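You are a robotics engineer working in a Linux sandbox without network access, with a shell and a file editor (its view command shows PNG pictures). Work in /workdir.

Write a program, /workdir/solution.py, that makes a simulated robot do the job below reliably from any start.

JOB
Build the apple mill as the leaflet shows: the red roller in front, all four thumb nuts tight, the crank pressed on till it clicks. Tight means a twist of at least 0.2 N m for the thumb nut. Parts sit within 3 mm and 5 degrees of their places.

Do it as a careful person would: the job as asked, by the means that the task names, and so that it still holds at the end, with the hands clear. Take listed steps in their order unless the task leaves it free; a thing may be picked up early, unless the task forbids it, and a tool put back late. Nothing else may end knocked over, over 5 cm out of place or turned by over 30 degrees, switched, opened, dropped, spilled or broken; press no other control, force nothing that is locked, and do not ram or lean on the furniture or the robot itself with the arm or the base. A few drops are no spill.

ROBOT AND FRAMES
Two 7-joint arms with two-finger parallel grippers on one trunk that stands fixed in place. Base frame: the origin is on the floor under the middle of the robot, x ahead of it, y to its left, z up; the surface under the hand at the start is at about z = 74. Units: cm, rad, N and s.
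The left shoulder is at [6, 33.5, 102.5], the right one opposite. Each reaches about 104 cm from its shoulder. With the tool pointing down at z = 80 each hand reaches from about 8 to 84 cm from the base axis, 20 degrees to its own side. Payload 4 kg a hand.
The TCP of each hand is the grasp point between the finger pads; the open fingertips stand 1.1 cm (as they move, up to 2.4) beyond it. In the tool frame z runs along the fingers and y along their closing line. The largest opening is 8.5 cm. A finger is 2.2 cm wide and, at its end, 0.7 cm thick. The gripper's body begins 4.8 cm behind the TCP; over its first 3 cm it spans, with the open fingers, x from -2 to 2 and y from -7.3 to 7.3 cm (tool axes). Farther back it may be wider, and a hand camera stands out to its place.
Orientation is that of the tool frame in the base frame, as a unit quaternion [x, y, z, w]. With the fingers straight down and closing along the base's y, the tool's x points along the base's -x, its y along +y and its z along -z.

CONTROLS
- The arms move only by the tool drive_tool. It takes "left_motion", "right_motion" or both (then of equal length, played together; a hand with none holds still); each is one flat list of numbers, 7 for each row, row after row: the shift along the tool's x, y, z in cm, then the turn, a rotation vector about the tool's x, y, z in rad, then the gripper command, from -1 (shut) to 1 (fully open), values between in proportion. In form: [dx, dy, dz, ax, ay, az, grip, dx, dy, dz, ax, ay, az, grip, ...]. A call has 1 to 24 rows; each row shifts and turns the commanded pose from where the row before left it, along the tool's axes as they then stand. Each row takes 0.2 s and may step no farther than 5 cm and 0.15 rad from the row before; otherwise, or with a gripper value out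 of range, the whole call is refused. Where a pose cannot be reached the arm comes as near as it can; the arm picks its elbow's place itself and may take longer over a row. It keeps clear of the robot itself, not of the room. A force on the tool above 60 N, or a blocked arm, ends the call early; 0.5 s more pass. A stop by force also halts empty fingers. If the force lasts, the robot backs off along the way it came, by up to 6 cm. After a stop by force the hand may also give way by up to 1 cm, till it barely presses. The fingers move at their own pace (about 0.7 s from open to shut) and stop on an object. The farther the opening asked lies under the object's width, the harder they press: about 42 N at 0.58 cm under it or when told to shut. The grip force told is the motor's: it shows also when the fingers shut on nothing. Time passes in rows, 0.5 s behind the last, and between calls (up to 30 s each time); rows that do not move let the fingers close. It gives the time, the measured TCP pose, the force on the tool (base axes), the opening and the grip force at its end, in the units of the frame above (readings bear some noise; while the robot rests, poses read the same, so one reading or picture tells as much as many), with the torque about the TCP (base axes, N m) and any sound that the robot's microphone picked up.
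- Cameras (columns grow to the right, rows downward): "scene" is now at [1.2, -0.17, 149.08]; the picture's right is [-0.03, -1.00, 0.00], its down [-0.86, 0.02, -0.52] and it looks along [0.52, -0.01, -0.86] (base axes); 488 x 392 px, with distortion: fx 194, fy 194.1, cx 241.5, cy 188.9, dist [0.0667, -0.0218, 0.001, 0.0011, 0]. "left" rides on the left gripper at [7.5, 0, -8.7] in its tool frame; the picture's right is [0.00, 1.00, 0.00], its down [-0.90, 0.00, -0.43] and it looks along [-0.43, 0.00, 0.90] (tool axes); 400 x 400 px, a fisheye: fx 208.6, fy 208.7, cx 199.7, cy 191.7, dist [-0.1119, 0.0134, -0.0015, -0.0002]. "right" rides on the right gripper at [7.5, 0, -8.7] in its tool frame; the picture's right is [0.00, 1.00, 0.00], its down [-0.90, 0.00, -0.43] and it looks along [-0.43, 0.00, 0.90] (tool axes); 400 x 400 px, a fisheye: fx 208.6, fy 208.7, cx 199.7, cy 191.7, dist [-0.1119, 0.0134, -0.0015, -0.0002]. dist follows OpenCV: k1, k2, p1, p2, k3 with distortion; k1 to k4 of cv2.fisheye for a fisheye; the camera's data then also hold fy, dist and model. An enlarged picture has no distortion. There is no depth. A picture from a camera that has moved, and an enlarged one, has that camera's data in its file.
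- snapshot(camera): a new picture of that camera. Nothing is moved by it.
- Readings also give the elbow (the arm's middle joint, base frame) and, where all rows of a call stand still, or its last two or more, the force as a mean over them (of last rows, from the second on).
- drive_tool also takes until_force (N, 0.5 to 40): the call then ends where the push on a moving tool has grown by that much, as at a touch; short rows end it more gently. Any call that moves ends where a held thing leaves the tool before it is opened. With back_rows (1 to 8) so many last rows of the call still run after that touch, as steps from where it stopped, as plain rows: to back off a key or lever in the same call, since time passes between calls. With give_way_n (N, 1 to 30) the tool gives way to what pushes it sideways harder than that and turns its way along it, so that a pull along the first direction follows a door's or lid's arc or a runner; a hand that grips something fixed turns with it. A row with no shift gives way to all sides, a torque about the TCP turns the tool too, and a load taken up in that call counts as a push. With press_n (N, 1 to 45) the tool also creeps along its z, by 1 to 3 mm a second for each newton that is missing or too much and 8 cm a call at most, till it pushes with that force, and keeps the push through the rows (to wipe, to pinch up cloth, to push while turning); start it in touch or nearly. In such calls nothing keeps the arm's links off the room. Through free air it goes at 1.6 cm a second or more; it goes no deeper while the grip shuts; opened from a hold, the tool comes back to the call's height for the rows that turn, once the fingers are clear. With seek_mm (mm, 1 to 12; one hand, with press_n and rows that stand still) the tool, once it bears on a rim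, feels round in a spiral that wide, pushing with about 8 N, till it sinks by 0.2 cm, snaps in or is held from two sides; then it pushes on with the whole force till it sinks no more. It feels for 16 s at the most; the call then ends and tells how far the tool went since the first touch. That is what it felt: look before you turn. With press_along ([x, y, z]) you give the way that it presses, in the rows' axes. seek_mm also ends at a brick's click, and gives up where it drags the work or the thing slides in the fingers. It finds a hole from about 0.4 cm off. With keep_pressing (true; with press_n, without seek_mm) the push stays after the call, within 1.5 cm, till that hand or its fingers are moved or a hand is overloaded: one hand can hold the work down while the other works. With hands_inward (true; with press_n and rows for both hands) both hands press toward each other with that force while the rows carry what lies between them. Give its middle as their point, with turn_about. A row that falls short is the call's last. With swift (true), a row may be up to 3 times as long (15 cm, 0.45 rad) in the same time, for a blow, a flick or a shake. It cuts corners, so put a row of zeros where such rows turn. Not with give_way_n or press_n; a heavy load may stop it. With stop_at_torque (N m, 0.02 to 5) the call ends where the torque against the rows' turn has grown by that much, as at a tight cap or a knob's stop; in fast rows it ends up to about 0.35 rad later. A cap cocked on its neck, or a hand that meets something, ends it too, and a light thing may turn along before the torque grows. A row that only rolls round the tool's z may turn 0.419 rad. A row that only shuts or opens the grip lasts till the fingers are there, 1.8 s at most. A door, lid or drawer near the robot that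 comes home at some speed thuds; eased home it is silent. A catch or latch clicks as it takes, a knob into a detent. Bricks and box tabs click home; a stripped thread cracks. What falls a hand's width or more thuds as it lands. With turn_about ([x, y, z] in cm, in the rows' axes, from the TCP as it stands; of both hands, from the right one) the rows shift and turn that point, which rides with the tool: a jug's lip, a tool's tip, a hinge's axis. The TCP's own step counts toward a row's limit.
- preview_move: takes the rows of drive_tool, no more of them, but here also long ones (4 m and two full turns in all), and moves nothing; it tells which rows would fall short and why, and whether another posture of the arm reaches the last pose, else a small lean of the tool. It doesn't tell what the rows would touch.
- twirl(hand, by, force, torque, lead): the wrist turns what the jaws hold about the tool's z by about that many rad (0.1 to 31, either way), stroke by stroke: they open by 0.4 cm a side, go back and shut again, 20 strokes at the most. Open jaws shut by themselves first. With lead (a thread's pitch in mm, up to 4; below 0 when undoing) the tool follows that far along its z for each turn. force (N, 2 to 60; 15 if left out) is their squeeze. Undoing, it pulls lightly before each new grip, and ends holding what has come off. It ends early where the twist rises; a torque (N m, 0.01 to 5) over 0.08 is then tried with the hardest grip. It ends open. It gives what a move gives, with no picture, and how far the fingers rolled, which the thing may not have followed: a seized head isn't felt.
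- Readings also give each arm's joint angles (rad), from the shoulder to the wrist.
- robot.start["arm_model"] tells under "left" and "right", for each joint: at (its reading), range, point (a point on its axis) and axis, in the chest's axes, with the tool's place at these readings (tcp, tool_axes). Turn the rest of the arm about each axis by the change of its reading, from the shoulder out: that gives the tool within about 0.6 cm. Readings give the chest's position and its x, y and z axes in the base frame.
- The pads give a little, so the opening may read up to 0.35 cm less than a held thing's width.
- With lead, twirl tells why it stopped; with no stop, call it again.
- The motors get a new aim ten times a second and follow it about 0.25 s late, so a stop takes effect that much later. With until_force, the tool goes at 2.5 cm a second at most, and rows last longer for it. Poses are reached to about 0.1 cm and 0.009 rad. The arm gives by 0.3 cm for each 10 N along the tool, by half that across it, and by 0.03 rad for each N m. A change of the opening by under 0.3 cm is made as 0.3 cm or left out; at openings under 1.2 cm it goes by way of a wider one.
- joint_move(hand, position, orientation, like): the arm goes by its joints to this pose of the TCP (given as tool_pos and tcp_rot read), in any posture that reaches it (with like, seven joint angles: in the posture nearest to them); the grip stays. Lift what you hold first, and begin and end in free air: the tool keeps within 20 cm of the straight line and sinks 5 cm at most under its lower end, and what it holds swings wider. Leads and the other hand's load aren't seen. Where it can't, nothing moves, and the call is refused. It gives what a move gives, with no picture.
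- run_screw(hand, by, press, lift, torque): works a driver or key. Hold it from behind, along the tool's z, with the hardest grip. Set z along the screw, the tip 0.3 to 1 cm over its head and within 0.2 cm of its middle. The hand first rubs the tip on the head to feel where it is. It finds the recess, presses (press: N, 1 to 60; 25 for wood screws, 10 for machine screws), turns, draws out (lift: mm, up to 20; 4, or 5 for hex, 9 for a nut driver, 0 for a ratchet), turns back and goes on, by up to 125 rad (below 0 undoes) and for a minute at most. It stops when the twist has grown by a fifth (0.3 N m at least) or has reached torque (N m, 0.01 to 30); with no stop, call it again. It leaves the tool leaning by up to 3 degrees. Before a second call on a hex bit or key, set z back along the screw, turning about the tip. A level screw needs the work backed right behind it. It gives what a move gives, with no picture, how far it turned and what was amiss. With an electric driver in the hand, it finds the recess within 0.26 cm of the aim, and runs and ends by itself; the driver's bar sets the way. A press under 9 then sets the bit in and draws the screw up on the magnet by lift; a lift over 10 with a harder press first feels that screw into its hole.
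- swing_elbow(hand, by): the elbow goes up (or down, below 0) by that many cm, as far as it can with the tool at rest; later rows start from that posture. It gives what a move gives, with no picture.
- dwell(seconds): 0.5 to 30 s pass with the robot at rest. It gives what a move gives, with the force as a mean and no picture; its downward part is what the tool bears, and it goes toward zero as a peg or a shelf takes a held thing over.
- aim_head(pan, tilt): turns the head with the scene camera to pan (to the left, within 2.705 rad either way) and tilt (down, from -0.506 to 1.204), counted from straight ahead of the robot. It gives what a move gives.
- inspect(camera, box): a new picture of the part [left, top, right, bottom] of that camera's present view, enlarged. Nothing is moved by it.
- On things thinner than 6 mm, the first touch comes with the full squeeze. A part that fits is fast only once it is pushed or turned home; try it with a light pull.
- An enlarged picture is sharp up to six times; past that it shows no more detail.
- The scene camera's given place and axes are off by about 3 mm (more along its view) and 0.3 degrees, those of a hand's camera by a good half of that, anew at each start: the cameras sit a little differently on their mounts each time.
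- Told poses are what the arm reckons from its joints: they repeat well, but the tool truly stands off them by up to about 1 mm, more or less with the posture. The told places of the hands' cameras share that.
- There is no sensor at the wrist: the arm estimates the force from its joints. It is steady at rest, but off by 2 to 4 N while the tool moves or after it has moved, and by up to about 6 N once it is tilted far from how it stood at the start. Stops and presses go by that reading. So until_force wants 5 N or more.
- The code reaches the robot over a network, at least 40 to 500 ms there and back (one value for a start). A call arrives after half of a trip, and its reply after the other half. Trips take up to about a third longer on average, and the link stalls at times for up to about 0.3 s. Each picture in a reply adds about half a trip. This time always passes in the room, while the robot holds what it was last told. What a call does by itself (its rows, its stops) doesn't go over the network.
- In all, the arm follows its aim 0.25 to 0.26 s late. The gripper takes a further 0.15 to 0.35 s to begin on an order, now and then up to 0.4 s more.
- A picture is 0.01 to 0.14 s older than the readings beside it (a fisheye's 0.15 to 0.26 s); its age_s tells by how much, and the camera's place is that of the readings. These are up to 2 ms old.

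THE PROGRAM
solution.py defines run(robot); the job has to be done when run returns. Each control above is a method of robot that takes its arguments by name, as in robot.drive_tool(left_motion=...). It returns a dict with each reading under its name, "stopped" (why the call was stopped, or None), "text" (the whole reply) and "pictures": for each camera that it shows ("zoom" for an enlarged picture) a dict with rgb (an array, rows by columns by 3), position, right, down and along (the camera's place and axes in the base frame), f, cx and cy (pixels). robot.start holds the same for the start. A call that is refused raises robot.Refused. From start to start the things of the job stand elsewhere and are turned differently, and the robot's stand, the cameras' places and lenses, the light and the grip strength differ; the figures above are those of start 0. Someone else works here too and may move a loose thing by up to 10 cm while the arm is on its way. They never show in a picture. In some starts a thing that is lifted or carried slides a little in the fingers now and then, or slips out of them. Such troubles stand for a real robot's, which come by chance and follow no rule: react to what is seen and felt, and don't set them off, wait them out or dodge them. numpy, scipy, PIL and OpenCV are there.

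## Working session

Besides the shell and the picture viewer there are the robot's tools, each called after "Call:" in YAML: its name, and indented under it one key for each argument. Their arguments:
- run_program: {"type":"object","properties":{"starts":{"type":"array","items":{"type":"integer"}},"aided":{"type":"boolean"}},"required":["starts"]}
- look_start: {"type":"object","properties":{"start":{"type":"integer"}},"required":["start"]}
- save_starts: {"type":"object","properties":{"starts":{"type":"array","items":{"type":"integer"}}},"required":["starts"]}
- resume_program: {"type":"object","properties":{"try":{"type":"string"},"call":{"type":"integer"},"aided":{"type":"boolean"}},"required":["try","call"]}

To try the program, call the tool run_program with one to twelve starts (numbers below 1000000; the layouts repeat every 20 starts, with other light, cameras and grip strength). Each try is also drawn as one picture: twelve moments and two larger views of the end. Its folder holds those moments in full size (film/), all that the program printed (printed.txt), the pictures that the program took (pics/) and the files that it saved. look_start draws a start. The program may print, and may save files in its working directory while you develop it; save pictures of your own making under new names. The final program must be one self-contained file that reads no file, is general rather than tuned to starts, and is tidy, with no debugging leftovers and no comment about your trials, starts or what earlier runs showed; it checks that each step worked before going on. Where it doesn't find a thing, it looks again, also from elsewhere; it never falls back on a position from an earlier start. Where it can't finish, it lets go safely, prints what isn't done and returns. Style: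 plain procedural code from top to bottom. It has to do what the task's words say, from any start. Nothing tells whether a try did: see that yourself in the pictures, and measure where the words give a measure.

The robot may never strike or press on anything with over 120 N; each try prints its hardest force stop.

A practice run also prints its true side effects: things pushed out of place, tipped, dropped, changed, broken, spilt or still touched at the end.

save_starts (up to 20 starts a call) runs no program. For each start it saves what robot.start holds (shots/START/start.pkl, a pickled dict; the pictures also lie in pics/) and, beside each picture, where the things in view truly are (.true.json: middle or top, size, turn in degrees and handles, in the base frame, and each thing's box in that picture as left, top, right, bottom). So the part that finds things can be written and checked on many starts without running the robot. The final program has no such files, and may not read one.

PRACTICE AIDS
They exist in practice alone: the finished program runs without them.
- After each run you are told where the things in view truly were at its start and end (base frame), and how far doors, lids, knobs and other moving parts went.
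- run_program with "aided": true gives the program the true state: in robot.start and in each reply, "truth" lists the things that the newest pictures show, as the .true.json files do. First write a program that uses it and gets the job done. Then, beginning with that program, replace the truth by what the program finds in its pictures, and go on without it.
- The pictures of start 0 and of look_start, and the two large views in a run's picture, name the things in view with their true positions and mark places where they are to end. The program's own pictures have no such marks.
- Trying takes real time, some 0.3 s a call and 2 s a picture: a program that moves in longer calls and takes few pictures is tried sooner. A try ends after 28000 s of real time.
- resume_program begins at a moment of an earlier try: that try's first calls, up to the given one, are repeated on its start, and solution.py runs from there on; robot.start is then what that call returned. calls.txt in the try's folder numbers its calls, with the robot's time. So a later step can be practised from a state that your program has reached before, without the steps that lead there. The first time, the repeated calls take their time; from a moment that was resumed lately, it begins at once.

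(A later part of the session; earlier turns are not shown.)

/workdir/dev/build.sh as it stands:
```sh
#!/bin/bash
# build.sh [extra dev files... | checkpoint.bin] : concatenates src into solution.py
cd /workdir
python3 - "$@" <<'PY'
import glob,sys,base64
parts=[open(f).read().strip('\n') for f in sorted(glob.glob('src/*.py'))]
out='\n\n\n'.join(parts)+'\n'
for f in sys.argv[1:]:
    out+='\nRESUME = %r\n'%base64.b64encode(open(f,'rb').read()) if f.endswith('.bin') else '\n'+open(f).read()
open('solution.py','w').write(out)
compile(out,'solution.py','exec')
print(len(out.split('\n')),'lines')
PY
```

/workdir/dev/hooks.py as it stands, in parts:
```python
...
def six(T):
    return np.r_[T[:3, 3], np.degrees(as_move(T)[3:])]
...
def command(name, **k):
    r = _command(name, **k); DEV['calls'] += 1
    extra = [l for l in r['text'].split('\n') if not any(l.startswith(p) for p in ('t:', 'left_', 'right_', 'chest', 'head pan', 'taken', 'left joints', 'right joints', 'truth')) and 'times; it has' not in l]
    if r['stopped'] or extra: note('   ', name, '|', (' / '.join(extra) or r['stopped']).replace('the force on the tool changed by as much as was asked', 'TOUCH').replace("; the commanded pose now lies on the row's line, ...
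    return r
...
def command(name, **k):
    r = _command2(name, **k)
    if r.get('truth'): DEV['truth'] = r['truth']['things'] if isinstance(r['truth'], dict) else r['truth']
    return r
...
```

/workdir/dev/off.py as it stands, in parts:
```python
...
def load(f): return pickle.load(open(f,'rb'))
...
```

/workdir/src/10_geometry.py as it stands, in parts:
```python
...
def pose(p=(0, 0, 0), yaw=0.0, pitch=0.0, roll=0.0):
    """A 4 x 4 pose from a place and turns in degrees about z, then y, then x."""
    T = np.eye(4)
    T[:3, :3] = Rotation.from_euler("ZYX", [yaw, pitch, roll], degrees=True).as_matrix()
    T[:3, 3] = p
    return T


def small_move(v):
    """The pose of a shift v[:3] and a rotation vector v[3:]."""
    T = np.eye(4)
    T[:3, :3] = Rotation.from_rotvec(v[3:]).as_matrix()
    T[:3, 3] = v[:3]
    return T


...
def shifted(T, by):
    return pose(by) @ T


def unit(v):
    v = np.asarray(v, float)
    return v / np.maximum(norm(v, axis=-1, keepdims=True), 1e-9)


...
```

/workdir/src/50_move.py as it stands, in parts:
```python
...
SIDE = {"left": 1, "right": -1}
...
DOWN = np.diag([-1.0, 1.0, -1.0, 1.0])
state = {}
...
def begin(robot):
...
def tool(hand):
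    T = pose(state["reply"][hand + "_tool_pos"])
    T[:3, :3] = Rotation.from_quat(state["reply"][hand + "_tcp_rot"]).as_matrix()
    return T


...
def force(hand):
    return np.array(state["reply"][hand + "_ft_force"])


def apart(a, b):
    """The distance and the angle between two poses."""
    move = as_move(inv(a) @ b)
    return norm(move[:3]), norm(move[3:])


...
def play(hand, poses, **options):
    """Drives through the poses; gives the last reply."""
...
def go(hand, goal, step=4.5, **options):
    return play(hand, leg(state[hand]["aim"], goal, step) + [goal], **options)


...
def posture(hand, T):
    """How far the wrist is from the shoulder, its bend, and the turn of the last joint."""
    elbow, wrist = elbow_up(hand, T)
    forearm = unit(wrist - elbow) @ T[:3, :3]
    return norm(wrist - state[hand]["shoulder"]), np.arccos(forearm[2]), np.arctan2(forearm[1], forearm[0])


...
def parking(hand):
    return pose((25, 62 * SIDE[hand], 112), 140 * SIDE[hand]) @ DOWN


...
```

```bash
cd /workdir; cat src/20_shapes.py src/25_parts.py
```

```text
# ---------------------------------------------------------------- shapes

def new_shape(spacing):
    """Edge points with their directions, round rods, convex solids, and points on the solids' edges."""
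    return dict(spacing=spacing, edges=np.zeros((0, 6)), rods=np.zeros((0, 7)), solids=[], skin=np.zeros((0, 3)))


def spread(a, b, spacing):
    n = int(norm(np.subtract(b, a)) / spacing + 0.6137) or 1
    return np.asarray(a) + np.outer((np.arange(n) + 0.5) / n, np.subtract(b, a))


def add_line(shape, a, b):
    points = spread(a, b, shape["spacing"])
    along = np.tile(unit(np.subtract(b, a)), (len(points), 1))
    shape["edges"] = np.vstack([shape["edges"], np.hstack([points, along])])


def add_loop(shape, corners):
    for a, b in zip(corners, np.roll(corners, -1, axis=0)):
        add_line(shape, a, b)


def rectangle(x0, x1, y0, y1, z):
    return np.array([[x0, y0, z], [x1, y0, z], [x1, y1, z], [x0, y1, z]], float)


def circle(middle, axis, radius, n):
    u = unit(np.cross(axis, [0.48, 0.6, 0.64]))
    angles = np.arange(n) * 2 * np.pi / n
    return middle + radius * (np.outer(np.cos(angles), u) + np.outer(np.sin(angles), np.cross(unit(axis), u)))


def add_ring(shape, middle, axis, radius):
    points = circle(middle, axis, radius, max(12, int(6.2832 * radius / shape["spacing"])))
    along = unit(np.cross(axis, points - middle))
    shape["edges"] = np.vstack([shape["edges"], np.hstack([points, along])])


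def add_solid(shape, corners):
    corners = np.asarray(corners, float)
    hull = ConvexHull(corners)
    planes = hull.equations[np.unique(hull.equations.round(4) + 0.0, axis=0, return_index=True)[1]]
    on_plane = np.abs(corners @ planes[:, :3].T + planes[:, 3]) < 1e-3
    pairs = np.argwhere(np.triu(on_plane.astype(int) @ on_plane.T.astype(int), 1) >= 2)
    shape["skin"] = np.vstack([shape["skin"], corners] + [spread(corners[i], corners[j], 0.5) for i, j in pairs])
    shape["solids"].append(dict(planes=planes, corners=corners, low=corners.min(axis=0), high=corners.max(axis=0)))


def add_prism(shape, foot, top, lines=True):
    add_solid(shape, np.vstack([foot, top]))
    if lines:
        add_loop(shape, foot)
        add_loop(shape, top)
        for a, b in zip(foot, top):
            add_line(shape, a, b)


def add_box(shape, x0, x1, y0, y1, z0, z1, lines=True):
    add_prism(shape, rectangle(x0, x1, y0, y1, z0), rectangle(x0, x1, y0, y1, z1), lines)


def add_rod(shape, a, b, radius, rings=(True, True)):
    axis = unit(np.subtract(b, a))
    points = spread(a, b, shape["spacing"])
    shape["rods"] = np.vstack([shape["rods"], np.hstack([points, np.tile(np.r_[axis, radius], (len(points), 1))])])
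    add_solid(shape, np.vstack([circle(end, axis, radius, 12) for end in (a, b)]))
    for end, wanted in zip((a, b), rings):
        if wanted:
            add_ring(shape, np.array(end, float), axis, radius)


def outline(shape, eye):
    """Edge points and directions of a shape as seen from eye, in the shape's own axes."""
    at, axis, radius = shape["rods"][:, :3], shape["rods"][:, 3:6], shape["rods"][:, 6:]
    across = np.cross(axis, eye - at)
    near = np.minimum(radius / (norm(across, axis=1, keepdims=True) + 1e-9), 1.0)
    at = at + radius * near * np.cross(unit(across), axis)
    side = radius * np.sqrt(1 - near ** 2) * unit(across)
    edges = np.vstack([shape["edges"], np.hstack([at + side, axis]), np.hstack([at - side, axis])])
    return edges[:, :3], edges[:, 3:]


def hidden(shape, T, eye, points):
    """Which points the shape at pose T hides from eye."""
    eye, points = carry(inv(T), eye), carry(inv(T), points)
    out = np.zeros(len(points), bool)
    for solid in shape["solids"]:
        planes = solid["planes"]
        height = points @ planes[:, :3].T + planes[:, 3] + 0.012
        rate = (eye - points) @ planes[:, :3].T
        cross = -height / np.where(np.abs(rate) < 1e-9, 1e-9, rate)
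        enter = np.where(rate < 0, cross, 0).max(axis=1)
        leave = np.where(rate >= 0, cross, 1).min(axis=1)
        out |= np.maximum(enter, 0) < np.minimum(leave, 1)
    return out


def nearest(shape, points, limit):
    """How far the nearest of these points, in the shape's own axes, stays from it; limit at the most."""
    least = limit
    for solid in shape["solids"]:
        margin = max(least, 0.0)
        close = points[np.all((points > solid["low"] - margin) & (points < solid["high"] + margin), axis=1)]
        if len(close):
            least = min(least, (close @ solid["planes"][:, :3].T + solid["planes"][:, 3]).max(axis=1).min())
    return least


def near_points(points, shape, limit):
    low, high = shape["corners"].min(axis=0) - max(limit, 0.0), shape["corners"].max(axis=0) + max(limit, 0.0)
    return points[np.all((points > low) & (points < high), axis=1)]


def gap_between(one, at, other, other_at, limit):
    """The clearance between two shapes, limit at the most."""
    if norm(at[:3, 3] - other_at[:3, 3]) > one["radius"] + other["radius"] + limit:
        return limit
    relative = inv(other_at) @ at
    limit = nearest(other, near_points(carry(relative, one["skin"]), other, limit), limit)
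    return nearest(one, near_points(carry(inv(relative), other["skin"]), one, limit), limit)


def finished(shape, **facts):
    corners = np.vstack([solid["corners"] for solid in shape["solids"]])
    return dict(shape, corners=corners, size=np.ptp(corners, axis=0), radius=norm(corners, axis=1).max(), **facts)
# ---------------------------------------------------------------- the parts, in their axes as they sit in the mill

UP = np.array([0.0, 0.0, 1.0])


def frame_shape():
    s = new_shape(0.25)
    add_box(s, -8.97, 8.97, -9.97, 9.97, 0, 0.78, lines=False)
    add_loop(s, rectangle(-8.97, 8.97, -9.97, 9.97, 0.78))
    add_box(s, 6.7, 7.7, -5.1, 5.1, 0.8, 3.8)
    for side in (-1, 1):
        add_box(s, -7.53, 7.53, side * 5.1, side * 7.7, 0.8, 11.0)
        for end in (-1, 1):
            add_loop(s, rectangle(end * 1.35, end * 3.85, side * 5.55, side * 7.25, 11.0))
            add_rod(s, (end * 6.2, side * 6.4, 11.0), (end * 6.2, side * 6.4, 12.25), 0.79)
            add_rod(s, (end * 6.2, side * 6.4, 12.25), (end * 6.2, side * 6.4, 14.1), 0.3, (False, False))
    return finished(s, colour="green", level=6.0, period=360, rests=[pose()])


def rack_shape():
    s = new_shape(0.3)
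    add_box(s, -6.15, 6.15, -8.9, 8.9, 0, 0.55)
    for side in (-1, 1):
        for x0, x1 in ((-6.0, -4.5), (-3.3, 3.3), (4.5, 6.0)):
            add_box(s, x0, x1, side * 5.9, side * 6.9, 0.55, 3.6)
    return finished(s)


def leaflet_shape():
    s = new_shape(0.5)
    face = np.array([[0, -21, 0.2], [0, 21, 0.2], [14.6, 21, 26.6], [14.6, -21, 26.6]])
    add_solid(s, np.vstack([face, face[2:] * [1.32, 1, 0]]))
    add_loop(s, face)
    return finished(s, colour="bright", level=0.0, period=360, rests=[pose()], patches=[face])


def rounded(half_x, half_y, radius, z):
    angles = np.radians([0, 45, 90, 90, 135, 180, 180, 225, 270, 270, 315, 360])
    signs = np.repeat([(1, 1), (-1, 1), (-1, -1), (1, -1)], 3, axis=0)
    flat = signs * [half_x - radius, half_y - radius] + radius * np.column_stack([np.cos(angles), np.sin(angles)])
    return np.column_stack([flat, np.full(12, z)])


def add_walls(shape, foot, rim, thickness):
    for i in range(len(rim)):
        outer = np.array([foot[i - 1], foot[i], rim[i - 1], rim[i]])
        add_solid(shape, np.vstack([outer, outer - thickness * np.sign(outer) * [1, 1, 0]]))


def pan_shape():
    s = new_shape(0.25)
    rim = rounded(6.49, 4.78, 0.65, 4.94)
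    corners = [0, 2, 3, 5, 6, 8, 9, 11]
    add_walls(s, rim[corners] * [1, 1, 0], rim[corners], 0.25)
    add_box(s, -6.2, 6.2, -4.5, 4.5, 0, 0.2, lines=False)
    add_loop(s, rim)
    add_loop(s, rounded(6.49, 4.78, 0.65, 0.3))
    s["spacing"] = 0.08
    add_box(s, -10.92, -6.5, -1.07, 1.07, 3.2, 4.58)
    return finished(s, colour="grey", level=4.9, period=360, rests=[pose()], patches=[rim, s["solids"][-1]["corners"]])


def block_shape():
    s = new_shape(0.1)
    half = [(1.19, 0), (1.19, 2.59), (0.69, 2.59), (0.545, 2.44), (0.545, 1.4)]
    face = np.array([(x, 0.785, z) for x, z in half + [(-x, z) for x, z in half[::-1]]])
    back = face * [1, -1, 1]
    add_loop(s, face)
    add_loop(s, back)
    for a, b in zip(face, back):
        add_line(s, a, b)
    add_box(s, -1.19, 1.19, -0.785, 0.785, 0, 1.4, lines=False)
    for horn in (slice(0, 5), slice(5, 10)):
        add_solid(s, np.vstack([face[horn], back[horn]]))
    rests = [pose(), pose((0, 1.3, 0.8), roll=90), pose((-1.3, 0, 1.2), pitch=90), pose((0, 0, 2.6), roll=180)]
    return finished(s, colour="brass", level=1.6, period=180, rests=rests)


def roller_shape(colour, right_end):
    s = new_shape(0.2)
    add_rod(s, (0, -4.77, 0), (0, 4.77, 0), 2.3)
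    s["spacing"] = 0.1
    add_rod(s, (0, 4.77, 0), (0, 7.75, 0), 0.49, (False, True))
    add_rod(s, (0, -4.77, 0), (0, right_end, 0), 0.49, (False, True))
    return finished(s, colour=colour, level=2.7, period=180 if colour == "bright" else 360,
                    rests=[pose((0, 0, 2.25))], patches=[s["solids"][0]["corners"]])


def bar_shape():
    s = new_shape(0.15)
    add_box(s, -7.5, 7.5, -1.1, 1.1, 0, 1.0)
    add_rod(s, (0, 0, 1.0), (0, 0, 2.05), 0.39, (False, False))
    for end in (-1, 1):
        add_ring(s, np.array([end * 6.2, 0, 1.0]), UP, 0.345)
    return finished(s, colour="bright", level=1.0, period=180, rests=[pose()])


def nut_shape():
    s = new_shape(0.1)
    add_rod(s, (0, 0, 0.45), (0, 0, 1.68), 1.33)
    add_rod(s, (0, 0, 0), (0, 0, 0.45), 0.8, (True, False))
    for z in (0, 1.68):
        add_ring(s, z * UP, UP, 0.33)
    rests = [pose(), pose((0, 1.05, 1.3), roll=90), pose((0, 0, 1.68), roll=180)]
    return finished(s, colour="dark", level=1.4, period=0, rests=rests)


def hopper_shape():
    s = new_shape(0.25)
    foot, rim = rectangle(-3.95, 3.95, -5.07, 5.07, 0.9), rectangle(-7.15, 7.15, -7.53, 7.53, 9.52)
    add_walls(s, foot, rim, 0.12)
    add_loop(s, rim)
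    add_loop(s, rim - 0.14 * np.sign(rim) * [1, 1, 0])
    add_loop(s, foot)
    for a, b in zip(foot, rim):
        add_line(s, a, b)
    add_box(s, -0.77, 0.77, -6.88, 6.88, 8.0, 9.38)
    for side in (-1, 1):
        add_box(s, -3, 3, side * 5.3, side * 7.7, 0, 0.35)
        add_ring(s, np.array([0, side * 6.4, 0.35]), UP, 0.5)
    return finished(s, colour="grey", level=9.5, period=180, rests=[pose()], patches=[rim])


def crank_shape():
    s = new_shape(0.12)
    add_rod(s, (0, 0, 0), (0, -2.2, 0), 1.295)
    add_box(s, 1.15, 7.97, -0.76, -0.02, -0.72, 0.72)
    patches = [solid["corners"] for solid in s["solids"]]
    add_rod(s, (6.9, -0.76, 0), (6.9, -5.72, 0), 0.93)
    add_ring(s, np.zeros(3), (0, 1, 0), 0.67)
    add_ring(s, np.array([0, -2.4, 0]), (0, 1, 0), 1.08)
    rests = [pose(roll=-90), pose((0, 0, 1.3), pitch=2.9), pose((0, 0, 1.3), pitch=2.9, roll=180)]
    return finished(s, colour="red", level=1.2, period=360, rests=rests, patches=patches)


SHAPES = {"frame": frame_shape(), "rack": rack_shape(), "leaflet": leaflet_shape(), "pan": pan_shape(),
          "block": block_shape(), "white roller": roller_shape("bright", -7.75),
          "red roller": roller_shape("red", -10.45), "bar": bar_shape(), "nut": nut_shape(),
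          "hopper": hopper_shape(), "crank": crank_shape()}


def fingertip(gap):
    """How far the fingertips stand beyond the TCP at this opening."""
    return 2.4 - 5.7 * (1 - np.sqrt(1 - ((gap / 2 - 0.6) / 5.7) ** 2))


@lru_cache(maxsize=None)
def gripper_shape(gap):
    """The hand with its camera and wrist, in the tool's axes."""
    s = new_shape(0.5)
    tip, half = fingertip(gap), gap / 2
    for side in (-1, 1):
        add_box(s, -1.1, 1.1, side * half, side * (half + 0.75), tip - 3.8, tip, lines=False)
        add_box(s, -0.9, 0.9, side * (half + 0.7), side * (half + 1.35), tip - 3.8, tip - 0.6, lines=False)
        link = [(half + 0.05, tip - 3.8), (half + 1.4, tip - 3.6), (half + 3.1, tip - 4.4),
                (6.2 + 0.13 * gap, tip - 9.0), (4.0, -10.0), (half * 0.45 + 0.05, -6.0)]
        add_solid(s, [(x * (1.45 if z > tip - 5 else 2.0), side * y, z) for y, z in link for x in (-1, 1)])
    add_solid(s, [(x, side * y, z) for x in (-2, 2) for side in (-1, 1) for y, z in ((2.4, -4.8), (4.2, -8), (3.8, -10.5))])
    add_solid(s, np.vstack([circle(z * UP, UP, r, 10) for z, r in ((-10.0, 4.0), (-16.0, 4.9), (-35.0, 4.9))]))
    add_box(s, -5.5, -2.9, -1.8, 1.8, -12.1, -8.3, lines=False)
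    sight = list(s["solids"])
    add_box(s, 3.5, 9.6, -1.3, 1.3, -12.5, -8.2, lines=False)
    add_box(s, 3.5, 7.7, -4.7, 4.7, -16.2, -13.6, lines=False)
    return finished(s, sight=dict(solids=sight))
```

```bash
cd /workdir; cat src/30_fit.py src/40_find.py; cat dev/sum.sh dev/ed.py; nproc
```

```text
# ---------------------------------------------------------------- fitting shapes to pictures

def seen_edges(shape, T, view, blockers):
    """The unhidden edge points of a shape: own places, pixels and normals in the picture."""
    eye = view["T"][:3, 3]
    own, along = outline(shape, carry(inv(T), eye))
    points = carry(T, own)
    pixels = project(view, points)
    keep = np.flatnonzero(in_picture(view, pixels, 3))
    for other, at in [(shape, T)] + list(blockers) + view.get("blockers", []):
        keep = keep[~hidden(other, at, eye, points[keep])]
    tangent = unit(project(view, points[keep] + 0.01 * along[keep] @ T[:3, :3].T) - pixels[keep])
    return own[keep], pixels[keep], tangent[:, ::-1] * [1, -1]


def edge_profile(view, pixels, normals, reach):
    """Steps along each normal, and how fast the colour changes at each of them."""
    steps = np.arange(-reach - 1, reach + 1.01, 0.5)
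    across = pixels[:, None] + steps[None, :, None] * normals[:, None]
    tangent = (normals[:, ::-1] * [1, -1])[:, None]
    colours = sum(colours_at(view["image"], across + k * tangent) for k in (-2, -1, 0, 1, 2)) / 5
    return steps[1:-1], norm(colours[:, 2:] - colours[:, :-2], axis=2)


def edge_offsets(view, pixels, normals, reach):
    """How far along its normal each point's best edge lies, and a weight for it."""
    steps, slope = edge_profile(view, pixels, normals, reach)
    mid = slope[:, 1:-1]
    peak = (mid >= slope[:, :-2]) & (mid > slope[:, 2:]) & (mid > 2.0)
    worth = np.where(peak, np.sqrt(mid) * np.exp(-(steps[1:-1] / reach) ** 2), 0)
    k, i = worth.argmax(axis=1) + 1, np.arange(len(pixels))
    a, b, c = slope[i, k - 1], slope[i, k], slope[i, k + 1]
    found = worth.max(axis=1) > 0
    offset = steps[k] + 0.25 * (a - c) / np.minimum(a - 2 * b + c, -1e-6)
    return np.where(found, offset, reach), np.where(found, b ** 2 / (b ** 2 + 36), 0)


def fit(shape, T, views, slack, blockers=(), reaches=(8, 5, 3, 2, 2), axes=None, expected=None):
    """Pulls a shape's edges onto those in the pictures.

    slack holds the spread allowed about the expected pose, along and about the given axes (else the base's).
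    Gives the pose, the share of its edges that are confirmed, and how many edge points were seen."""
    expected = T if expected is None else expected
    axes = pose(expected[:3, 3]) if axes is None else axes
    inner = inv(axes) @ expected
    move, prior = as_move(inv(axes) @ T @ inv(inner)), 4.0 / np.square(slack)
    for reach in reaches:
        rates, offsets, weights = [], [], []
        for view in views:
            own, pixels, normals = seen_edges(shape, T, view, blockers)
            if len(own):
                offset, weight = edge_offsets(view, pixels, normals, reach)
                nudged = [project(view, carry(axes @ small_move(move + 1e-4 * e) @ inner, own)) for e in np.eye(6)]
                rates.append(np.column_stack([((p - pixels) * normals).sum(axis=1) / 1e-4 for p in nudged]))
                offsets.append(offset)
                weights.append(weight)
        if sum(map(len, offsets)) < 8:
            return T, 0.0, 0
        rate, offset, weight, step = np.vstack(rates), np.concatenate(offsets), np.concatenate(weights), np.zeros(6)
        for width in reach * np.array([1, 0.7, 0.5, 0.4, 0.35, 0.35]):
            w = weight / (1 + ((offset - rate @ step) / width) ** 2) ** 2
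            step = np.linalg.solve(rate.T @ (rate * w[:, None]) + np.diag(prior), rate.T @ (w * offset) - prior * move)
        move = move + step
        T = axes @ small_move(move) @ inner
    return T, float(np.mean(weight * (np.abs(offset - rate @ step) < 1.2))), len(offset)


def align(shape, T, view, turns, reach, blockers=()):
    """A coarse search over turns about the vertical and shifts of the picture; gives the best pose and score."""
    grid = np.arange(-reach, reach + 0.1, 1.5)
    shifts = np.stack(np.meshgrid(grid, grid), axis=-1).reshape(-1, 2)
    best = (T, 0.0)
    for turn in turns:
        turned = pose(T[:3, 3], turn) @ pose(-T[:3, 3]) @ T
        own, pixels, normals = seen_edges(shape, turned, view, blockers)
        if len(own) < 8:
            continue
        every = slice(None, None, len(own) // 250 + 1)
        steps, slope = edge_profile(view, pixels[every], normals[every], 1.5 * reach + 1)
        worth = cv2.GaussianBlur(slope ** 2 / (slope ** 2 + 36), (7, 1), 1.5)
        index = np.rint((normals[every] @ shifts.T - steps[0]) * 2).astype(int)
        scores = np.take_along_axis(worth, index, axis=1).mean(axis=0)
        if scores.max() > best[1]:
            middle = carry(turned, own).mean(axis=0)
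            depth = (middle - view["T"][:3, 3]) @ view["T"][:3, 2]
            best = (shifted(turned, view["T"][:3, :2] @ shifts[scores.argmax()] * depth / view["f"]), scores.max())
    return best
# ---------------------------------------------------------------- finding parts

def ramp(values, low, high):
    return np.clip((values - low) / (high - low), 0, 1)


def table_colour(view, middle):
    """The colour of the bare table in a picture."""
    grid = np.mgrid[-24:34:1.0, -58:58:1.0].reshape(2, -1).T
    pixels = project(view, np.column_stack([grid, np.zeros(len(grid))]) + middle)
    colours = np.log(colours_at(view["image"], pixels[in_picture(view, pixels)][None])[0] + 4)
    redness = colours[:, 0] - colours[:, 2]
    low, high = np.percentile(redness, [55, 90])
    return np.exp(np.median(colours[(redness >= low) & (redness <= high)], axis=0))


def colour_mask(view, colour):
    """How much each pixel looks like this colour, judged against the table's."""
    red, green, blue = np.log((view["image"] + 4) / view["table"]).transpose(2, 0, 1)
    warm, yellow = red - green, green - blue
    if colour == "green":
        return ramp(-warm, 0.33, 0.55)
    if colour == "red":
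        return ramp(warm, 0.25, 0.5) * ramp(-yellow, -0.25, -0.05)
    if colour == "brass":
        return ramp(yellow, 0.2, 0.45)
    grey = ramp(-warm - yellow, 0.12, 0.3) * ramp(warm, -0.7, -0.55)
    if colour == "bright":
        return grey * ramp(green, 0.0, 0.35)
    if colour == "dark":
        return np.maximum(grey * ramp(-green, -0.7, -0.4), ramp(-green, 0.9, 1.3) * ramp(-yellow, -0.15, 0))
    return grey


def paint(canvas, polygons):
    for polygon in polygons:
        hull = cv2.convexHull(np.clip(polygon * 8, -1e5, 1e5).astype(np.int32))
        cv2.fillConvexPoly(canvas, hull, 1.0, cv2.LINE_8, 3)
    return canvas


def patches_of(shape):
    return shape.get("patches") or [solid["corners"] for solid in shape["solids"]]


def covered(view, things):
    """The pixels that these things take up."""
    canvas = np.zeros(view["rgb"].shape[:2], np.float32)
    for shape, T in things:
        ahead = [c for c in (carry(T, solid["corners"]) for solid in shape["solids"])
                 if (carry(inv(view["T"]), c)[:, 2] > 0.5).any()]
        paint(canvas, [project(view, corners) for corners in ahead])
    return canvas


def colour_match(shape, T, view, mask, known):
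    """The share of a shape's pixels that have its colour, less part of that share around it."""
    inside = paint(np.zeros_like(mask), [project(view, carry(T, patch)) for patch in patches_of(shape)])
    width = int(0.5 * view["f"] / norm(T[:3, 3] - view["T"][:3, 3])) + 2
    whole = cv2.dilate(covered(view, [(shape, T)]), np.ones((3, 3), np.uint8))
    around = (cv2.dilate(whole, np.ones((2 * width + 1,) * 2, np.uint8)) - whole) * (1 - known)
    inside *= 1 - known
    return (mask * inside).sum() / (inside.sum() + 20) - 0.6 * (mask * around).sum() / (around.sum() + 20)


def silhouette_peaks(shape, rest, view, mask, middle, half, least=0.3):
    """Where on the table, and turned how, a resting shape covers the colour mask best."""
    scale = 3.0 if shape["radius"] < 4 else 2.0 if shape["radius"] < 9 else 1.0
    level, eye = middle[2] + shape["level"], view["T"][:3, 3]
    pad = int((shape["radius"] + 2.5) * scale)
    xs, ys = [c + np.arange(-int(h * scale) - pad, int(h * scale) + pad + 1) / scale for c, h in zip(middle, half)]
    grid = np.stack(np.broadcast_arrays(xs[None, :], ys[:, None], level), axis=-1)
    pixels = project(view, grid.reshape(-1, 3)).reshape(len(ys), len(xs), 2)
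    flat = colours_at(cv2.GaussianBlur(mask, (0, 0), 1.0), pixels) * in_picture(view, pixels).astype(np.float32)
    period = shape["period"] if rest[2, 2] > 0.9 or rest[2, 2] < -0.9 else 360
    turns = np.arange(0, max(period, 1), 30 if shape["radius"] < 4 else 7.5)
    scores = []
    for turn in turns:
        masks = []
        for patches in (patches_of(shape), [solid["corners"] for solid in shape["solids"]]):
            rays = [carry(pose(middle, turn) @ rest, patch) - eye for patch in patches]
            outlines = [(eye + ray * (level - eye[2]) / ray[:, 2:] - middle)[:, :2] * scale + pad for ray in rays]
            masks.append(paint(np.zeros((2 * pad + 1,) * 2, np.float32), outlines))
        inside, whole = masks[0], np.maximum(*masks)
        around = cv2.dilate(whole, np.ones((5, 5), np.uint8)) - whole
        scores.append(cv2.matchTemplate(flat, inside / inside.sum() - 0.8 * around / around.sum(), cv2.TM_CCORR))
    best, which = np.max(scores, axis=0), np.argmax(scores, axis=0)
    peaks = np.argwhere((best > least) & (best >= cv2.dilate(best, np.ones((7, 7), np.uint8))))
    peaks = sorted(peaks, key=lambda peak: -best[tuple(peak)])[:7]
    return [pose((xs[j + pad], ys[i + pad], middle[2]), turns[which[i, j]]) @ rest for i, j in peaks]


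def onto_level(T, view, z):
    """The pose slid along the camera's ray till its origin has this height."""
    ray = T[:3, 3] - view["T"][:3, 3]
    return shifted(T, ray * (z - T[2, 3]) / ray[2])


def settle_on_table(shape, T, view, mask, known, blockers):
    """Refines a rough resting pose; gives a score for the match, and the pose."""
    pixels_per_cm = view["f"] / norm(T[:3, 3] - view["T"][:3, 3])
    turns = np.arange(-24, 25, 8) if shape["radius"] < 4 else np.arange(-7.5, 8, 2.5)
    if shape["period"] == 0 and abs(T[2, 2]) > 0.9:
        turns = [0]
    start, _ = align(shape, T, view, turns, min(pixels_per_cm * (0.4 + 0.1 * shape["radius"]), 18), blockers)
    start = onto_level(start, view, T[2, 3])
    T, edges, _ = max((fit(shape, start, [view], (1, 1, 0.01, 1e-3, 1e-3, 0.3), blockers, reaches)
                       for reaches in ((5, 3, 2), (10, 8, 5, 3, 2))), key=lambda result: result[1])
    in_view = in_picture(view, project(view, carry(T, shape["skin"]))).mean()
    return edges * colour_match(shape, T, view, mask, known) * min(1.0, in_view / 0.8), T


def detect(kind, view, middle, half, blockers, rests=None, guesses=()):
    """The resting poses of a kind of part within half of middle in a picture, with scores, the best first."""
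    shape = SHAPES[kind]
    known = covered(view, list(blockers) + view.get("blockers", []))
    mask = colour_mask(view, shape["colour"]) * (1 - known)
    starts = [T for rest in rests or shape["rests"] for T in silhouette_peaks(shape, rest, view, mask, middle, half)]
    if kind in ("pan", "red roller"):
        starts += [T @ pose(yaw=180) for T in starts]
    found = [settle_on_table(shape, T, view, mask, known, blockers) for T in starts + list(guesses)]
    return sorted(found, key=lambda item: -item[0])
#!/bin/bash
# sum.sh run... : the telling lines of tries
for r in "$@"; do r=$(basename $r); echo "== $r $(tail -1 /workdir/runs/$r/log.txt | cut -c1-60) $(tail -2 /workdir/runs/$r/printed.txt | tr '\n' ' ' | cut -c1-200)"; grep -E "${P:-MISHAP|GAVE|aside|left the tool|\{.+\}|heard}" /workdir/runs/$r/log.txt | cut -c1-${W:-130} | head -${N:-14}; done
def sub(p, a, b):
    p='/workdir/src/'+[f for f in __import__('os').listdir('/workdir/src') if f.startswith(p)][0]
    s=open(p).read(); assert s.count(a)==1, (p, a, s.count(a)); open(p,'w').write(s.replace(a,b))
2
```

```bash
cd /workdir; head -c 1500 runs/020_start0/calls.txt; echo; grep -n "joint 1" runs/020_start*/log.txt | head -20 | cut -c1-330; python3 - <<'E'
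import pickle, numpy as np
s=pickle.load(open('shots/0/start.pkl','rb'))
np.set_printoptions(precision=3,suppress=True)
for h in ('left','right'):
    a=s['arm_model'][h]
    for k,v in a.items(): print(h,k,np.array(v).tolist())
E
```

```text
1 4.8 s drive_tool
2 9.7 s drive_tool
3 11.0 s aim_head
4 11.1 s snapshot
5 11.4 s inspect
6 12.7 s inspect
7 13.9 s inspect
8 14.1 s inspect
9 14.3 s inspect
10 14.5 s inspect
11 14.7 s inspect
12 14.9 s inspect
13 15.6 s inspect
14 39.7 s drive_tool
15 40.6 s drive_tool
16 40.7 s inspect
17 44.3 s drive_tool
18 45.2 s drive_tool
19 45.3 s inspect
20 49.5 s drive_tool
21 50.3 s drive_tool
22 50.5 s inspect
23 54.7 s drive_tool
24 55.5 s drive_tool
25 55.7 s inspect
26 59.3 s drive_tool
27 60.1 s drive_tool
28 60.3 s inspect
29 65.4 s drive_tool
30 69.7 s drive_tool
31 70.5 s drive_tool
32 70.7 s inspect
33 74.3 s drive_tool
34 75.2 s drive_tool
35 75.3 s inspect
36 79.5 s drive_tool
37 80.4 s drive_tool
38 80.5 s inspect
39 84.8 s drive_tool
40 85.6 s drive_tool
41 85.8 s inspect
42 89.4 s drive_tool
43 90.3 s drive_tool
44 90.5 s inspect
45 94.7 s drive_tool
46 95.6 s drive_tool
47 95.7 s inspect
48 97.3 s drive_tool
49 98.3 s drive_tool
50 99.3 s drive_tool
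51 103.2 s drive_tool
52 105.2 s drive_tool
53 107.0 s drive_tool
54 112.7 s drive_tool
55 114.0 s drive_tool
56 114.8 s drive_tool
57 114.9 s inspect
58 116.3 s drive_tool
59 117.2 s drive_tool
60 117.3 s inspect
61 118.7 s drive_tool
62 124.0 s drive_tool
63 128.0 s drive_tool
64 129.7 s drive_tool
65 130.9 s drive_tool
66 132.8 s drive_tool
67 133.6 s drive_tool
68 133.7 s inspect
69 140.6 s drive_tool
70 141.6 s drive_tool
71 142.5 s drive_tool
72 142.6 s inspect
73 144.7 s drive_tool
74 148.6 s drive_tool
75 150.0 
runs/020_start0/log.txt:79:[131|260]     drive_tool | right hand out of reach, approached as far as the arm can: row 8 (row 8: joint 1 at its end (1 is at the shoulder); short by 1.0 cm and 0.105 rad)
runs/020_start0/log.txt:81:[133|262]     drive_tool | right hand out of reach, approached as far as the arm can: row 2 (row 2: joint 1 at its end (1 is at the shoulder); short by 1.1 cm and 0.105 rad)
runs/020_start0/log.txt:83:[135|263]     drive_tool | right hand out of reach, approached as far as the arm can: row 1 (row 1: joint 1 at its end (1 is at the shoulder); short by 1.5 cm and 0.0 rad)
runs/020_start0/log.txt:84:[136|264]     drive_tool | right hand out of reach, approached as far as the arm can: row 2 (row 2: joint 1 at its end (1 is at the shoulder); short by 2.6 cm and 0.105 rad)
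runs/020_start0/log.txt:86:[138|266]     drive_tool | right hand out of reach, approached as far as the arm can: row 1 (row 1: joint 1 at its end (1 is at the shoulder); short by 2.9 cm and 0.0 rad)
runs/020_start0/log.txt:87:[139|267]     drive_tool | right hand out of reach, approached as far as the arm can: row 2 (row 2: joint 1 at its end (1 is at the shoulder); short by 3.8 cm and 0.105 rad)
runs/020_start0/log.txt:89:[141|269]     drive_tool | right hand out of reach, approached as far as the arm can: row 1 (row 1: joint 1 at its end (1 is at the shoulder); short by 2.8 cm and 0.0 rad)
runs/020_start0/log.txt:91:[143|272]     drive_tool | right hand out of reach, approached as far as the arm can: row 2 (row 2: joint 1 at its end (1 is at the shoulder); short by 3.8 cm and 0.07 rad)
runs/020_start0/log.txt:93:[145|274]     drive_tool | right hand out of reach, approached as far as the arm can: row 2 (row 2: joint 1 at its end (1 is at the shoulder); short by 2.6 cm and 0.052 rad)
runs/020_start0/log.txt:95:[147|276]     drive_tool | right hand out of reach, approached as far as the arm can: row 1 (row 1: joint 1 at its end (1 is at the shoulder); short by 2.1 cm and 0.0 rad)
runs/020_start0/log.txt:96:[148|277]     drive_tool | right hand out of reach, approached as far as the arm can: row 2 (row 2: joint 1 at its end (1 is at the shoulder); short by 3.0 cm and 0.052 rad)
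runs/020_start0/log.txt:98:[150|279]     drive_tool | right hand out of reach, approached as far as the arm can: row 1 (row 1: joint 1 at its end (1 is at the shoulder); short by 3.0 cm and 0.0 rad)
runs/020_start0/log.txt:99:[151|280]     drive_tool | right hand out of reach, approached as far as the arm can: row 2 (row 2: joint 1 at its end (1 is at the shoulder); short by 3.2 cm and 0.052 rad)
runs/020_start0/log.txt:101:[153|282]     drive_tool | right hand out of reach, approached as far as the arm can: row 1 (row 1: joint 1 at its end (1 is at the shoulder); short by 3.1 cm and 0.0 rad)
runs/020_start0/log.txt:103:[154|283]     drive_tool | right hand out of reach, approached as far as the arm can: row 3 (row 3: joint 1 at its end (1 is at the shoulder); short by 0.9 cm and 0.0 rad)
runs/020_start0/log.txt:104:[155|284]     drive_tool | right hand out of reach, approached as far as the arm can: row 2 (row 2: joint 1 at its end (1 is at the shoulder); short by 1.2 cm and 0.017 rad)
runs/020_start0/log.txt:106:[157|286]     drive_tool | right hand out of reach, approached as far as the arm can: row 2 (row 2: joint 1 at its end (1 is at the shoulder); short by 2.1 cm and 0.035 rad)
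runs/020_start0/log.txt:108:[159|288]     drive_tool | right hand out of reach, approached as far as the arm can: row 1 (row 1: joint 1 at its end (1 is at the shoulder); short by 2.1 cm and 0.0 rad)
runs/020_start0/log.txt:109:[160|290]     drive_tool | right hand out of reach, approached as far as the arm can: row 2 (row 2: joint 1 at its end (1 is at the shoulder); short by 2.9 cm and 0.035 rad)
runs/020_start0/log.txt:111:[162|291]     drive_tool | right hand out of reach, approached as far as the arm can: row 1 (row 1: joint 1 at its end (1 is at the shoulder); short by 2.8 cm and 0.0 rad)
left at [-0.05952, 0.14713, -0.44733, 1.50849, 0.06336, 1.49976, 2.7543]
left range [[-3.05433, 3.05433], [-2.19911, 2.19911], [-3.05433, 3.05433], [0.03491, 2.53073], [-3.05433, 3.05433], [-2.04204, 2.04204], [-3.05433, 3.05433]]
left point [[6.0, 33.0, -12.84], [5.97, 33.54, 0.0], [9.01, 34.36, 20.81], [11.85, 33.95, 41.66], [30.86, 25.49, 40.24], [40.63, 21.48, 39.49], [40.63, 21.45, 22.75]]
left axis [[0.0, 0.0, -1.0], [-0.0595, 0.9982, 0.0], [0.1463, 0.0087, 0.9892], [0.3736, 0.9254, -0.0634], [0.9233, -0.3775, -0.0703], [0.3784, 0.9256, -0.0003], [0.0005, -0.0005, -1.0]]
left slides [False, False, False, False, False, False, False]
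left tcp [40.64, 21.44, 8.54]
left tool_axes [[-1.0, 0.0008, -0.0005], [0.0008, 1.0, -0.0005], [0.0005, -0.0005, -1.0]]
right at [0.2892, 0.37298, -0.39881, 1.22958, 0.14207, 1.56382, 2.47523]
right range [[-3.05433, 3.05433], [-2.19911, 2.19911], [-3.05433, 3.05433], [0.03491, 2.53073], [-3.05433, 3.05433], [-2.04204, 2.04204], [-3.05433, 3.05433]]
right point [[6.0, -33.0, -12.84], [6.15, -33.52, 0.0], [13.68, -31.94, 19.59], [20.64, -29.26, 39.27], [36.67, -15.92, 39.26], [45.0, -9.38, 39.21], [45.02, -9.34, 22.47]]
right axis [[0.0, 0.0, 1.0], [-0.2852, 0.9585, 0.0], [-0.3492, -0.1039, -0.9313], [-0.6094, 0.7801, 0.1415], [-0.7876, -0.6161, 0.0048], [-0.6161, 0.7876, -0.0001], [-0.0018, -0.0012, 1.0]]
right slides [False, False, False, False, False, False, False]
right tcp [45.05, -9.33, 8.26]
right tool_axes [[-1.0, 0.0025, -0.0018], [0.0025, 1.0, 0.0012], [0.0018, 0.0012, -1.0]]
```

```bash
cd /workdir; cat > dev/t9.py <<'E'
exec(open('/workdir/dev/off.py').read())
s=load('shots/0/start.pkl')
class R: start=s
begin(R)
def fk_model(hand,q):
    a=s['arm_model'][hand]
    T=np.eye(4); T[:3,:3]=np.array(a['tool_axes']).T; T[:3,3]=a['tcp']
    for i in range(6,-1,-1):
        M=pose(a['point'][i])@small_move(np.r_[0,0,0,unit(a['axis'][i])*(q[i]-a['at'][i])])@pose(-np.array(a['point'][i]))
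        T=M@T
    return shifted(T,s['chest position'])
def joints_for(hand,T):
    m=SIDE[hand]
    x,y,z=T[:3,3]-31.0*T[:3,2]-state[hand]['shoulder']
    d=np.clip(norm([x,y,z]),11,73.4)
    heading=np.arctan2(y,x)
    flex=np.arccos((d*d-42.1**2-31.4**2)/(2*42.1*31.4))
    upper=np.arctan2(np.hypot(x,y),z)-np.arctan2(31.4*np.sin(flex),42.1+31.4*np.cos(flex))
    R=Rotation.from_euler('ZY',[heading,upper+flex]).as_matrix().T@T[:3,:3]
    return np.array([-m*heading,upper,0,flex,m*np.arctan2(R[1,2],R[0,2]),np.arccos(R[2,2]),m*np.arctan2(-R[2,1],R[2,0])])
for h in SIDE:
    q=joints_for(h,tool(h)); print(h,q,s[h+'_joint angles'],apart(fk_model(h,q),tool(h)))
    for T in (parking(h),pose((50,0,90),30)@DOWN,pose((30,-20,80),200,20)@DOWN,pose((60,20,100),100,-30)@DOWN):
        q=joints_for(h,T); print('  ',q,np.array(apart(fk_model(h,q),T)),np.array(posture(h,T)))
E
python3 dev/t9.py
```

```text
left [ 0.34  0.13  0.    1.51 -0.    1.5   2.81] [-0.059, 0.147, -0.447, 1.508, 0.063, 1.499, 2.754] (np.float64(0.6868604605343115), np.float64(5.626024161070167e-05))
   [-0.98  0.07  0.    1.55  0.    1.52  1.68] [0.61 0.  ] [53.05  1.56 -1.4 ]
   [ 0.65  0.7   0.    1.32 -0.    1.12  1.97] [0.66 0.  ] [58.36  1.14 -1.79]
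   [ 1.33  0.93  0.    1.28  0.41  1.01 -1.91] [0.59 0.  ] [59.24  1.03  1.96]
   [0.47 0.88 0.   0.78 0.42 1.8  0.96] [0.69 0.  ] [68.12  1.86 -0.86]
right [ 0.56  0.35  0.    1.23 -0.    1.56  2.58] [0.29, 0.374, -0.4, 1.23, 0.141, 1.564, 2.475] (np.float64(0.6705787274687265), np.float64(4.9060437185336043e-05))
   [-0.99  0.07  0.    1.55  0.    1.52  1.68] [0.57 0.  ] [53.    1.55  1.41]
   [0.65 0.7  0.   1.33 0.   1.12 3.01] [0.67 0.  ] [58.21  1.14  2.83]
   [0.62 0.44 0.   2.73 2.89 0.38 3.12] [0.6 0. ] [18.3   0.49 -2.7 ]
   [ 0.59  1.08  0.    0.34 -0.48  1.5  -2.01] [0.65 0.  ] [72.48  1.48 -2.05]
```

```bash
cd /workdir; cat > dev/r4.py <<'E'
def joints_for(hand,T):
    m=SIDE[hand]
    x,y,z=T[:3,3]-31.0*T[:3,2]-state[hand]['shoulder']
    d=np.clip(norm([x,y,z]),11,73.4)
    heading=np.arctan2(y,x)
    flex=np.arccos((d*d-42.1**2-31.4**2)/(2*42.1*31.4))
    upper=np.arctan2(np.hypot(x,y),z)-np.arctan2(31.4*np.sin(flex),42.1+31.4*np.cos(flex))
    R=Rotation.from_euler('ZY',[heading,upper+flex]).as_matrix().T@T[:3,:3]
    return np.array([-m*heading,upper,0,flex,m*np.arctan2(R[1,2],R[0,2]),np.arccos(R[2,2]),m*np.arctan2(-R[2,1],R[2,0])])
def q_of(h): return np.array(state['reply'][h+'_joint angles'])
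def jm(h,T,name=''):
    t=state['reply']['t']; like=joints_for(h,T)
    try:
        r=command('joint_move',hand=h,position=T[:3,3].tolist(),orientation=Rotation.from_matrix(T[:3,:3]).as_quat().tolist(),like=like.tolist())
    except state['robot'].Refused as e:
        print('REFUSED',name,like,e); return
    print('jm',name,'dt %.1f'%(r['t']-t),'like',like,'got',q_of(h),'err',six(inv(T)@tool(h)))
    state[h]['aim']=T
    play(h,[T,T]); print('    still',six(inv(T)@tool(h)),q_of(h),force(h))
    state[h]['aim']=T
def cm(h,T,name=''):
    t=state['reply']['t']
    r=go(h,T); print('cart',name,'dt %.1f'%(r['t']-t),'like',joints_for(h,T),'got',q_of(h),'err',six(inv(T)@tool(h)))
def run(robot):
    begin(robot)
    jm('left',parking('left'),'park')
    jm('right',parking('right'),'park')
    h='right'
    P=lambda p,yaw,pitch=0: pose(p,yaw,pitch)@DOWN
    jm(h,P((50,0,110),-60),'a')
    cm(h,P((50,0,100),-60),'down')
    cm(h,P((50,0,110),-60),'up')
    jm(h,P((50,0,110),100),'twist')
    jm(h,P((51,0,110),100),'short')
    jm(h,P((30,-30,100),180),'near')
    cm(h,P((30,-30,86),180),'down')
    cm(h,P((30,-30,110),180),'up')
    cm(h,P((30,-45,110),180),'side')
    cm(h,P((30,-15,110),180),'side')
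    cm(h,P((45,0,110),180),'side')
    cm(h,parking(h),'park')
    cm(h,P((30,-30,100),180),'near')
    cm(h,P((45,0,110),180),'side')
    jm(h,P((45,0,110),180),'same')
    jm(h,P((45,0,108),150,30),'tilt')
    jm(h,P((40,15,108),-90,-30),'across')
    jm(h,parking(h),'park')
    jm(h,P((30,20,108),-90),'far across')
    jm(h,P((28,-25,110),-90,-20),'near')
    jm(h,parking(h),'park')
E
dev/build.sh dev/hooks.py dev/r4.py
```

```text
1719 lines
```

Call:
run_program:
  starts: [0]

```text
start 0: the program ran to its end; ended at 97 s after 35 calls; force stops 0; side effects: none; picture: runs/021_start0/film.png
truly, at the start (base frame, cm): pulp pan middle [42.9, 48.1, 76.5], turned 82.0 degrees; bearing block middle [29.3, 6.8, 75.3], turned 75.0 degrees; bearing block middle [57.8, 21.9, 75.3], turned 111.0 degrees; bearing block middle [33.9, 18.7, 75.3], turned 157.0 degrees; bearing block middle [46.3, -10.2, 75.3], turned -137.0 degrees; drive roller middle [44.1, 24.1, 77.1], turned 180.0 degrees; idle roller middle [51.9, 25.5, 77.1], turned 0.0 degrees; clamp bar middle [35.1, 0.6, 75.0], turned -177.0 degrees; clamp bar middle [62.5, -20.5, 75.0], turned 86.0 degrees; apple hopper middle [47.2, -44.7, 78.8], turned -152.0 degrees; thumb nut middle [34.2, -11.1, 74.8], turned -112.0 degrees; thumb nut middle [31.8, -17.9, 74.8], turned -103.0 degrees; thumb nut middle [51.3, -16.1, 74.8], turned -105.0 degrees; thumb nut middle [28.5, -8.7, 74.8], turned -78.0 degrees; mill crank middle [44.7, -27.7, 75.1], turned -161.0 degrees; mill leaflet middle [73.5, 26.4, 87.3], turned -82.0 degrees
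truly, at the end (base frame, cm): pulp pan middle [42.9, 48.1, 76.5], turned 82.0 degrees; bearing block middle [29.3, 6.8, 75.3], turned 75.0 degrees; bearing block middle [57.8, 21.9, 75.3], turned 111.0 degrees; bearing block middle [33.9, 18.7, 75.3], turned 157.0 degrees; bearing block middle [46.3, -10.2, 75.3], turned -137.0 degrees; drive roller middle [44.1, 24.1, 77.1], turned 180.0 degrees; idle roller middle [51.9, 25.5, 77.1], turned 0.0 degrees; clamp bar middle [35.1, 0.6, 75.0], turned -177.0 degrees; clamp bar middle [62.5, -20.5, 75.0], turned 86.0 degrees; apple hopper middle [47.2, -44.7, 78.8], turned -152.0 degrees; thumb nut middle [34.2, -11.1, 74.8], turned -112.0 degrees; thumb nut middle [31.8, -17.9, 74.8], turned -103.0 degrees; thumb nut middle [51.3, -16.1, 74.8], turned -105.0 degrees; thumb nut middle [28.5, -8.7, 74.8], turned -78.0 degrees; mill crank middle [44.7, -27.7, 75.1], turned -161.0 degrees
46  0.4 ] err [ 0.02  0.05  0.01  0.11 -0.11  0.11]
cart side dt 2.4 like [ 0.66 -0.02  0.    1.71 -0.    1.46 -0.66] got [ 0.32 -0.02 -0.31  1.71 -0.01  1.46 -0.63] err [-0.04 -0.06  0.    0.11 -0.11 -0.  ]
cart side dt 1.9 like [ 0.71  0.49  0.    1.03 -0.    1.62 -0.71] got [ 0.53  0.51 -0.33  1.03  0.15  1.62 -0.81] err [ 0.02 -0.06  0.05  0.11 -0.23 -0.  ]
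cart park dt 3.9 like [-0.99  0.07  0.    1.55  0.    1.52  1.68] got [-0.53  0.07  0.52  1.55 -0.04  1.52  1.74] err [-0.08  0.04  0.03 -0.08  0.22  0.12]
cart near dt 2.7 like [ 0.15 -0.1   0.    2.11 -0.    1.13 -0.15] got [-0.71 -0.12 -0.74  2.09 -0.08  1.14  0.01] err [-0.08 -0.1   0.05 -0.34  0.   -0.  ]
cart side dt 2.5 like [ 0.71  0.49  0.    1.03 -0.    1.62 -0.71] got [ 0.32  0.6  -0.81  1.03  0.42  1.67 -0.99] err [-0.01 -0.03  0.12 -0.11  0.   -0.11]
jm same dt 3.0 like [ 0.71  0.49  0.    1.03 -0.    1.62 -0.71] got [ 0.69  0.49 -0.01  1.04  0.    1.61 -0.7 ] err [-0.01  0.03 -0.04  0.23 -0.23 -0.  ]
    still [-0.01  0.06  0.    0.11 -0.23 -0.  ] [ 0.69  0.49 -0.01  1.04  0.    1.61 -0.7 ] [ 3.2  1.1 -1.1]
jm tilt dt 3.5 like [ 1.02  0.43  0.    1.33  0.53  1.39 -1.64] got [ 1.03  0.42  0.03  1.34  0.52  1.38 -1.62] err [-0.02 -0.06 -0.01  0.06  0.12 -0.1 ]
    still [-0.01 -0.05 -0.02  0.06  0.12 -0.1 ] [ 1.03  0.42  0.03  1.34  0.52  1.38 -1.62] [ 2.5 -1.  -1.3]
REFUSED across [1.08 1.11 0.   0.11 0.34 2.37 0.68] it found no way there; nothing moved
jm park dt 10.5 like [-0.99  0.07  0.    1.55  0.    1.52  1.68] got [-0.97  0.08  0.02  1.54  0.    1.52  1.69] err [ 0.04 -0.02  0.05 -0.03 -0.25  0.12]
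    still [ 0.06 -0.02  0.05 -0.03 -0.25  0.12] [-0.97  0.08  0.02  1.54  0.    1.52  1.69] [1.5 0.7 0.6]
jm far across dt 6.2 like [ 1.15  0.71  0.    0.71 -0.    1.72  0.42] got [ 1.13  0.7  -0.03  0.73  0.02  1.71  0.42] err [-0.02 -0.05 -0.01  0.08 -0.08  0.  ]
    still [-0.05 -0.02 -0.04  0.08 -0.08  0.  ] [ 1.13  0.7  -0.03  0.73  0.02  1.71  0.42] [ 2.3 -0.9  2.1]
jm near dt 3.6 like [ 0.72 -0.05  0.    1.79  0.26  1.63  0.84] got [ 0.73 -0.06  0.04  1.8   0.27  1.62  0.86] err [-0.04  0.   -0.07 -0.11  0.38 -0.15]
    still [-0.   -0.04 -0.04 -0.04  0.29 -0.24] [ 0.73 -0.06  0.04  1.8   0.26  1.62  0.86] [2.3 0.4 0.5]
jm park dt 5.1 like [-0.99  0.07  0.    1.55  0.    1.52  1.68] got [-0.87  0.07  0.13  1.54 -0.01  1.52  1.7 ] err [-0.03 -0.01 -0.02 -0.07 -0.15  0.01]
    still [-0.01 -0.01 -0.03 -0.07 -0.15  0.01] [-0.87  0.07  0.13  1.54 -0.01  1.52  1.7 ] [ 3.1  0.2 -0.8]
```

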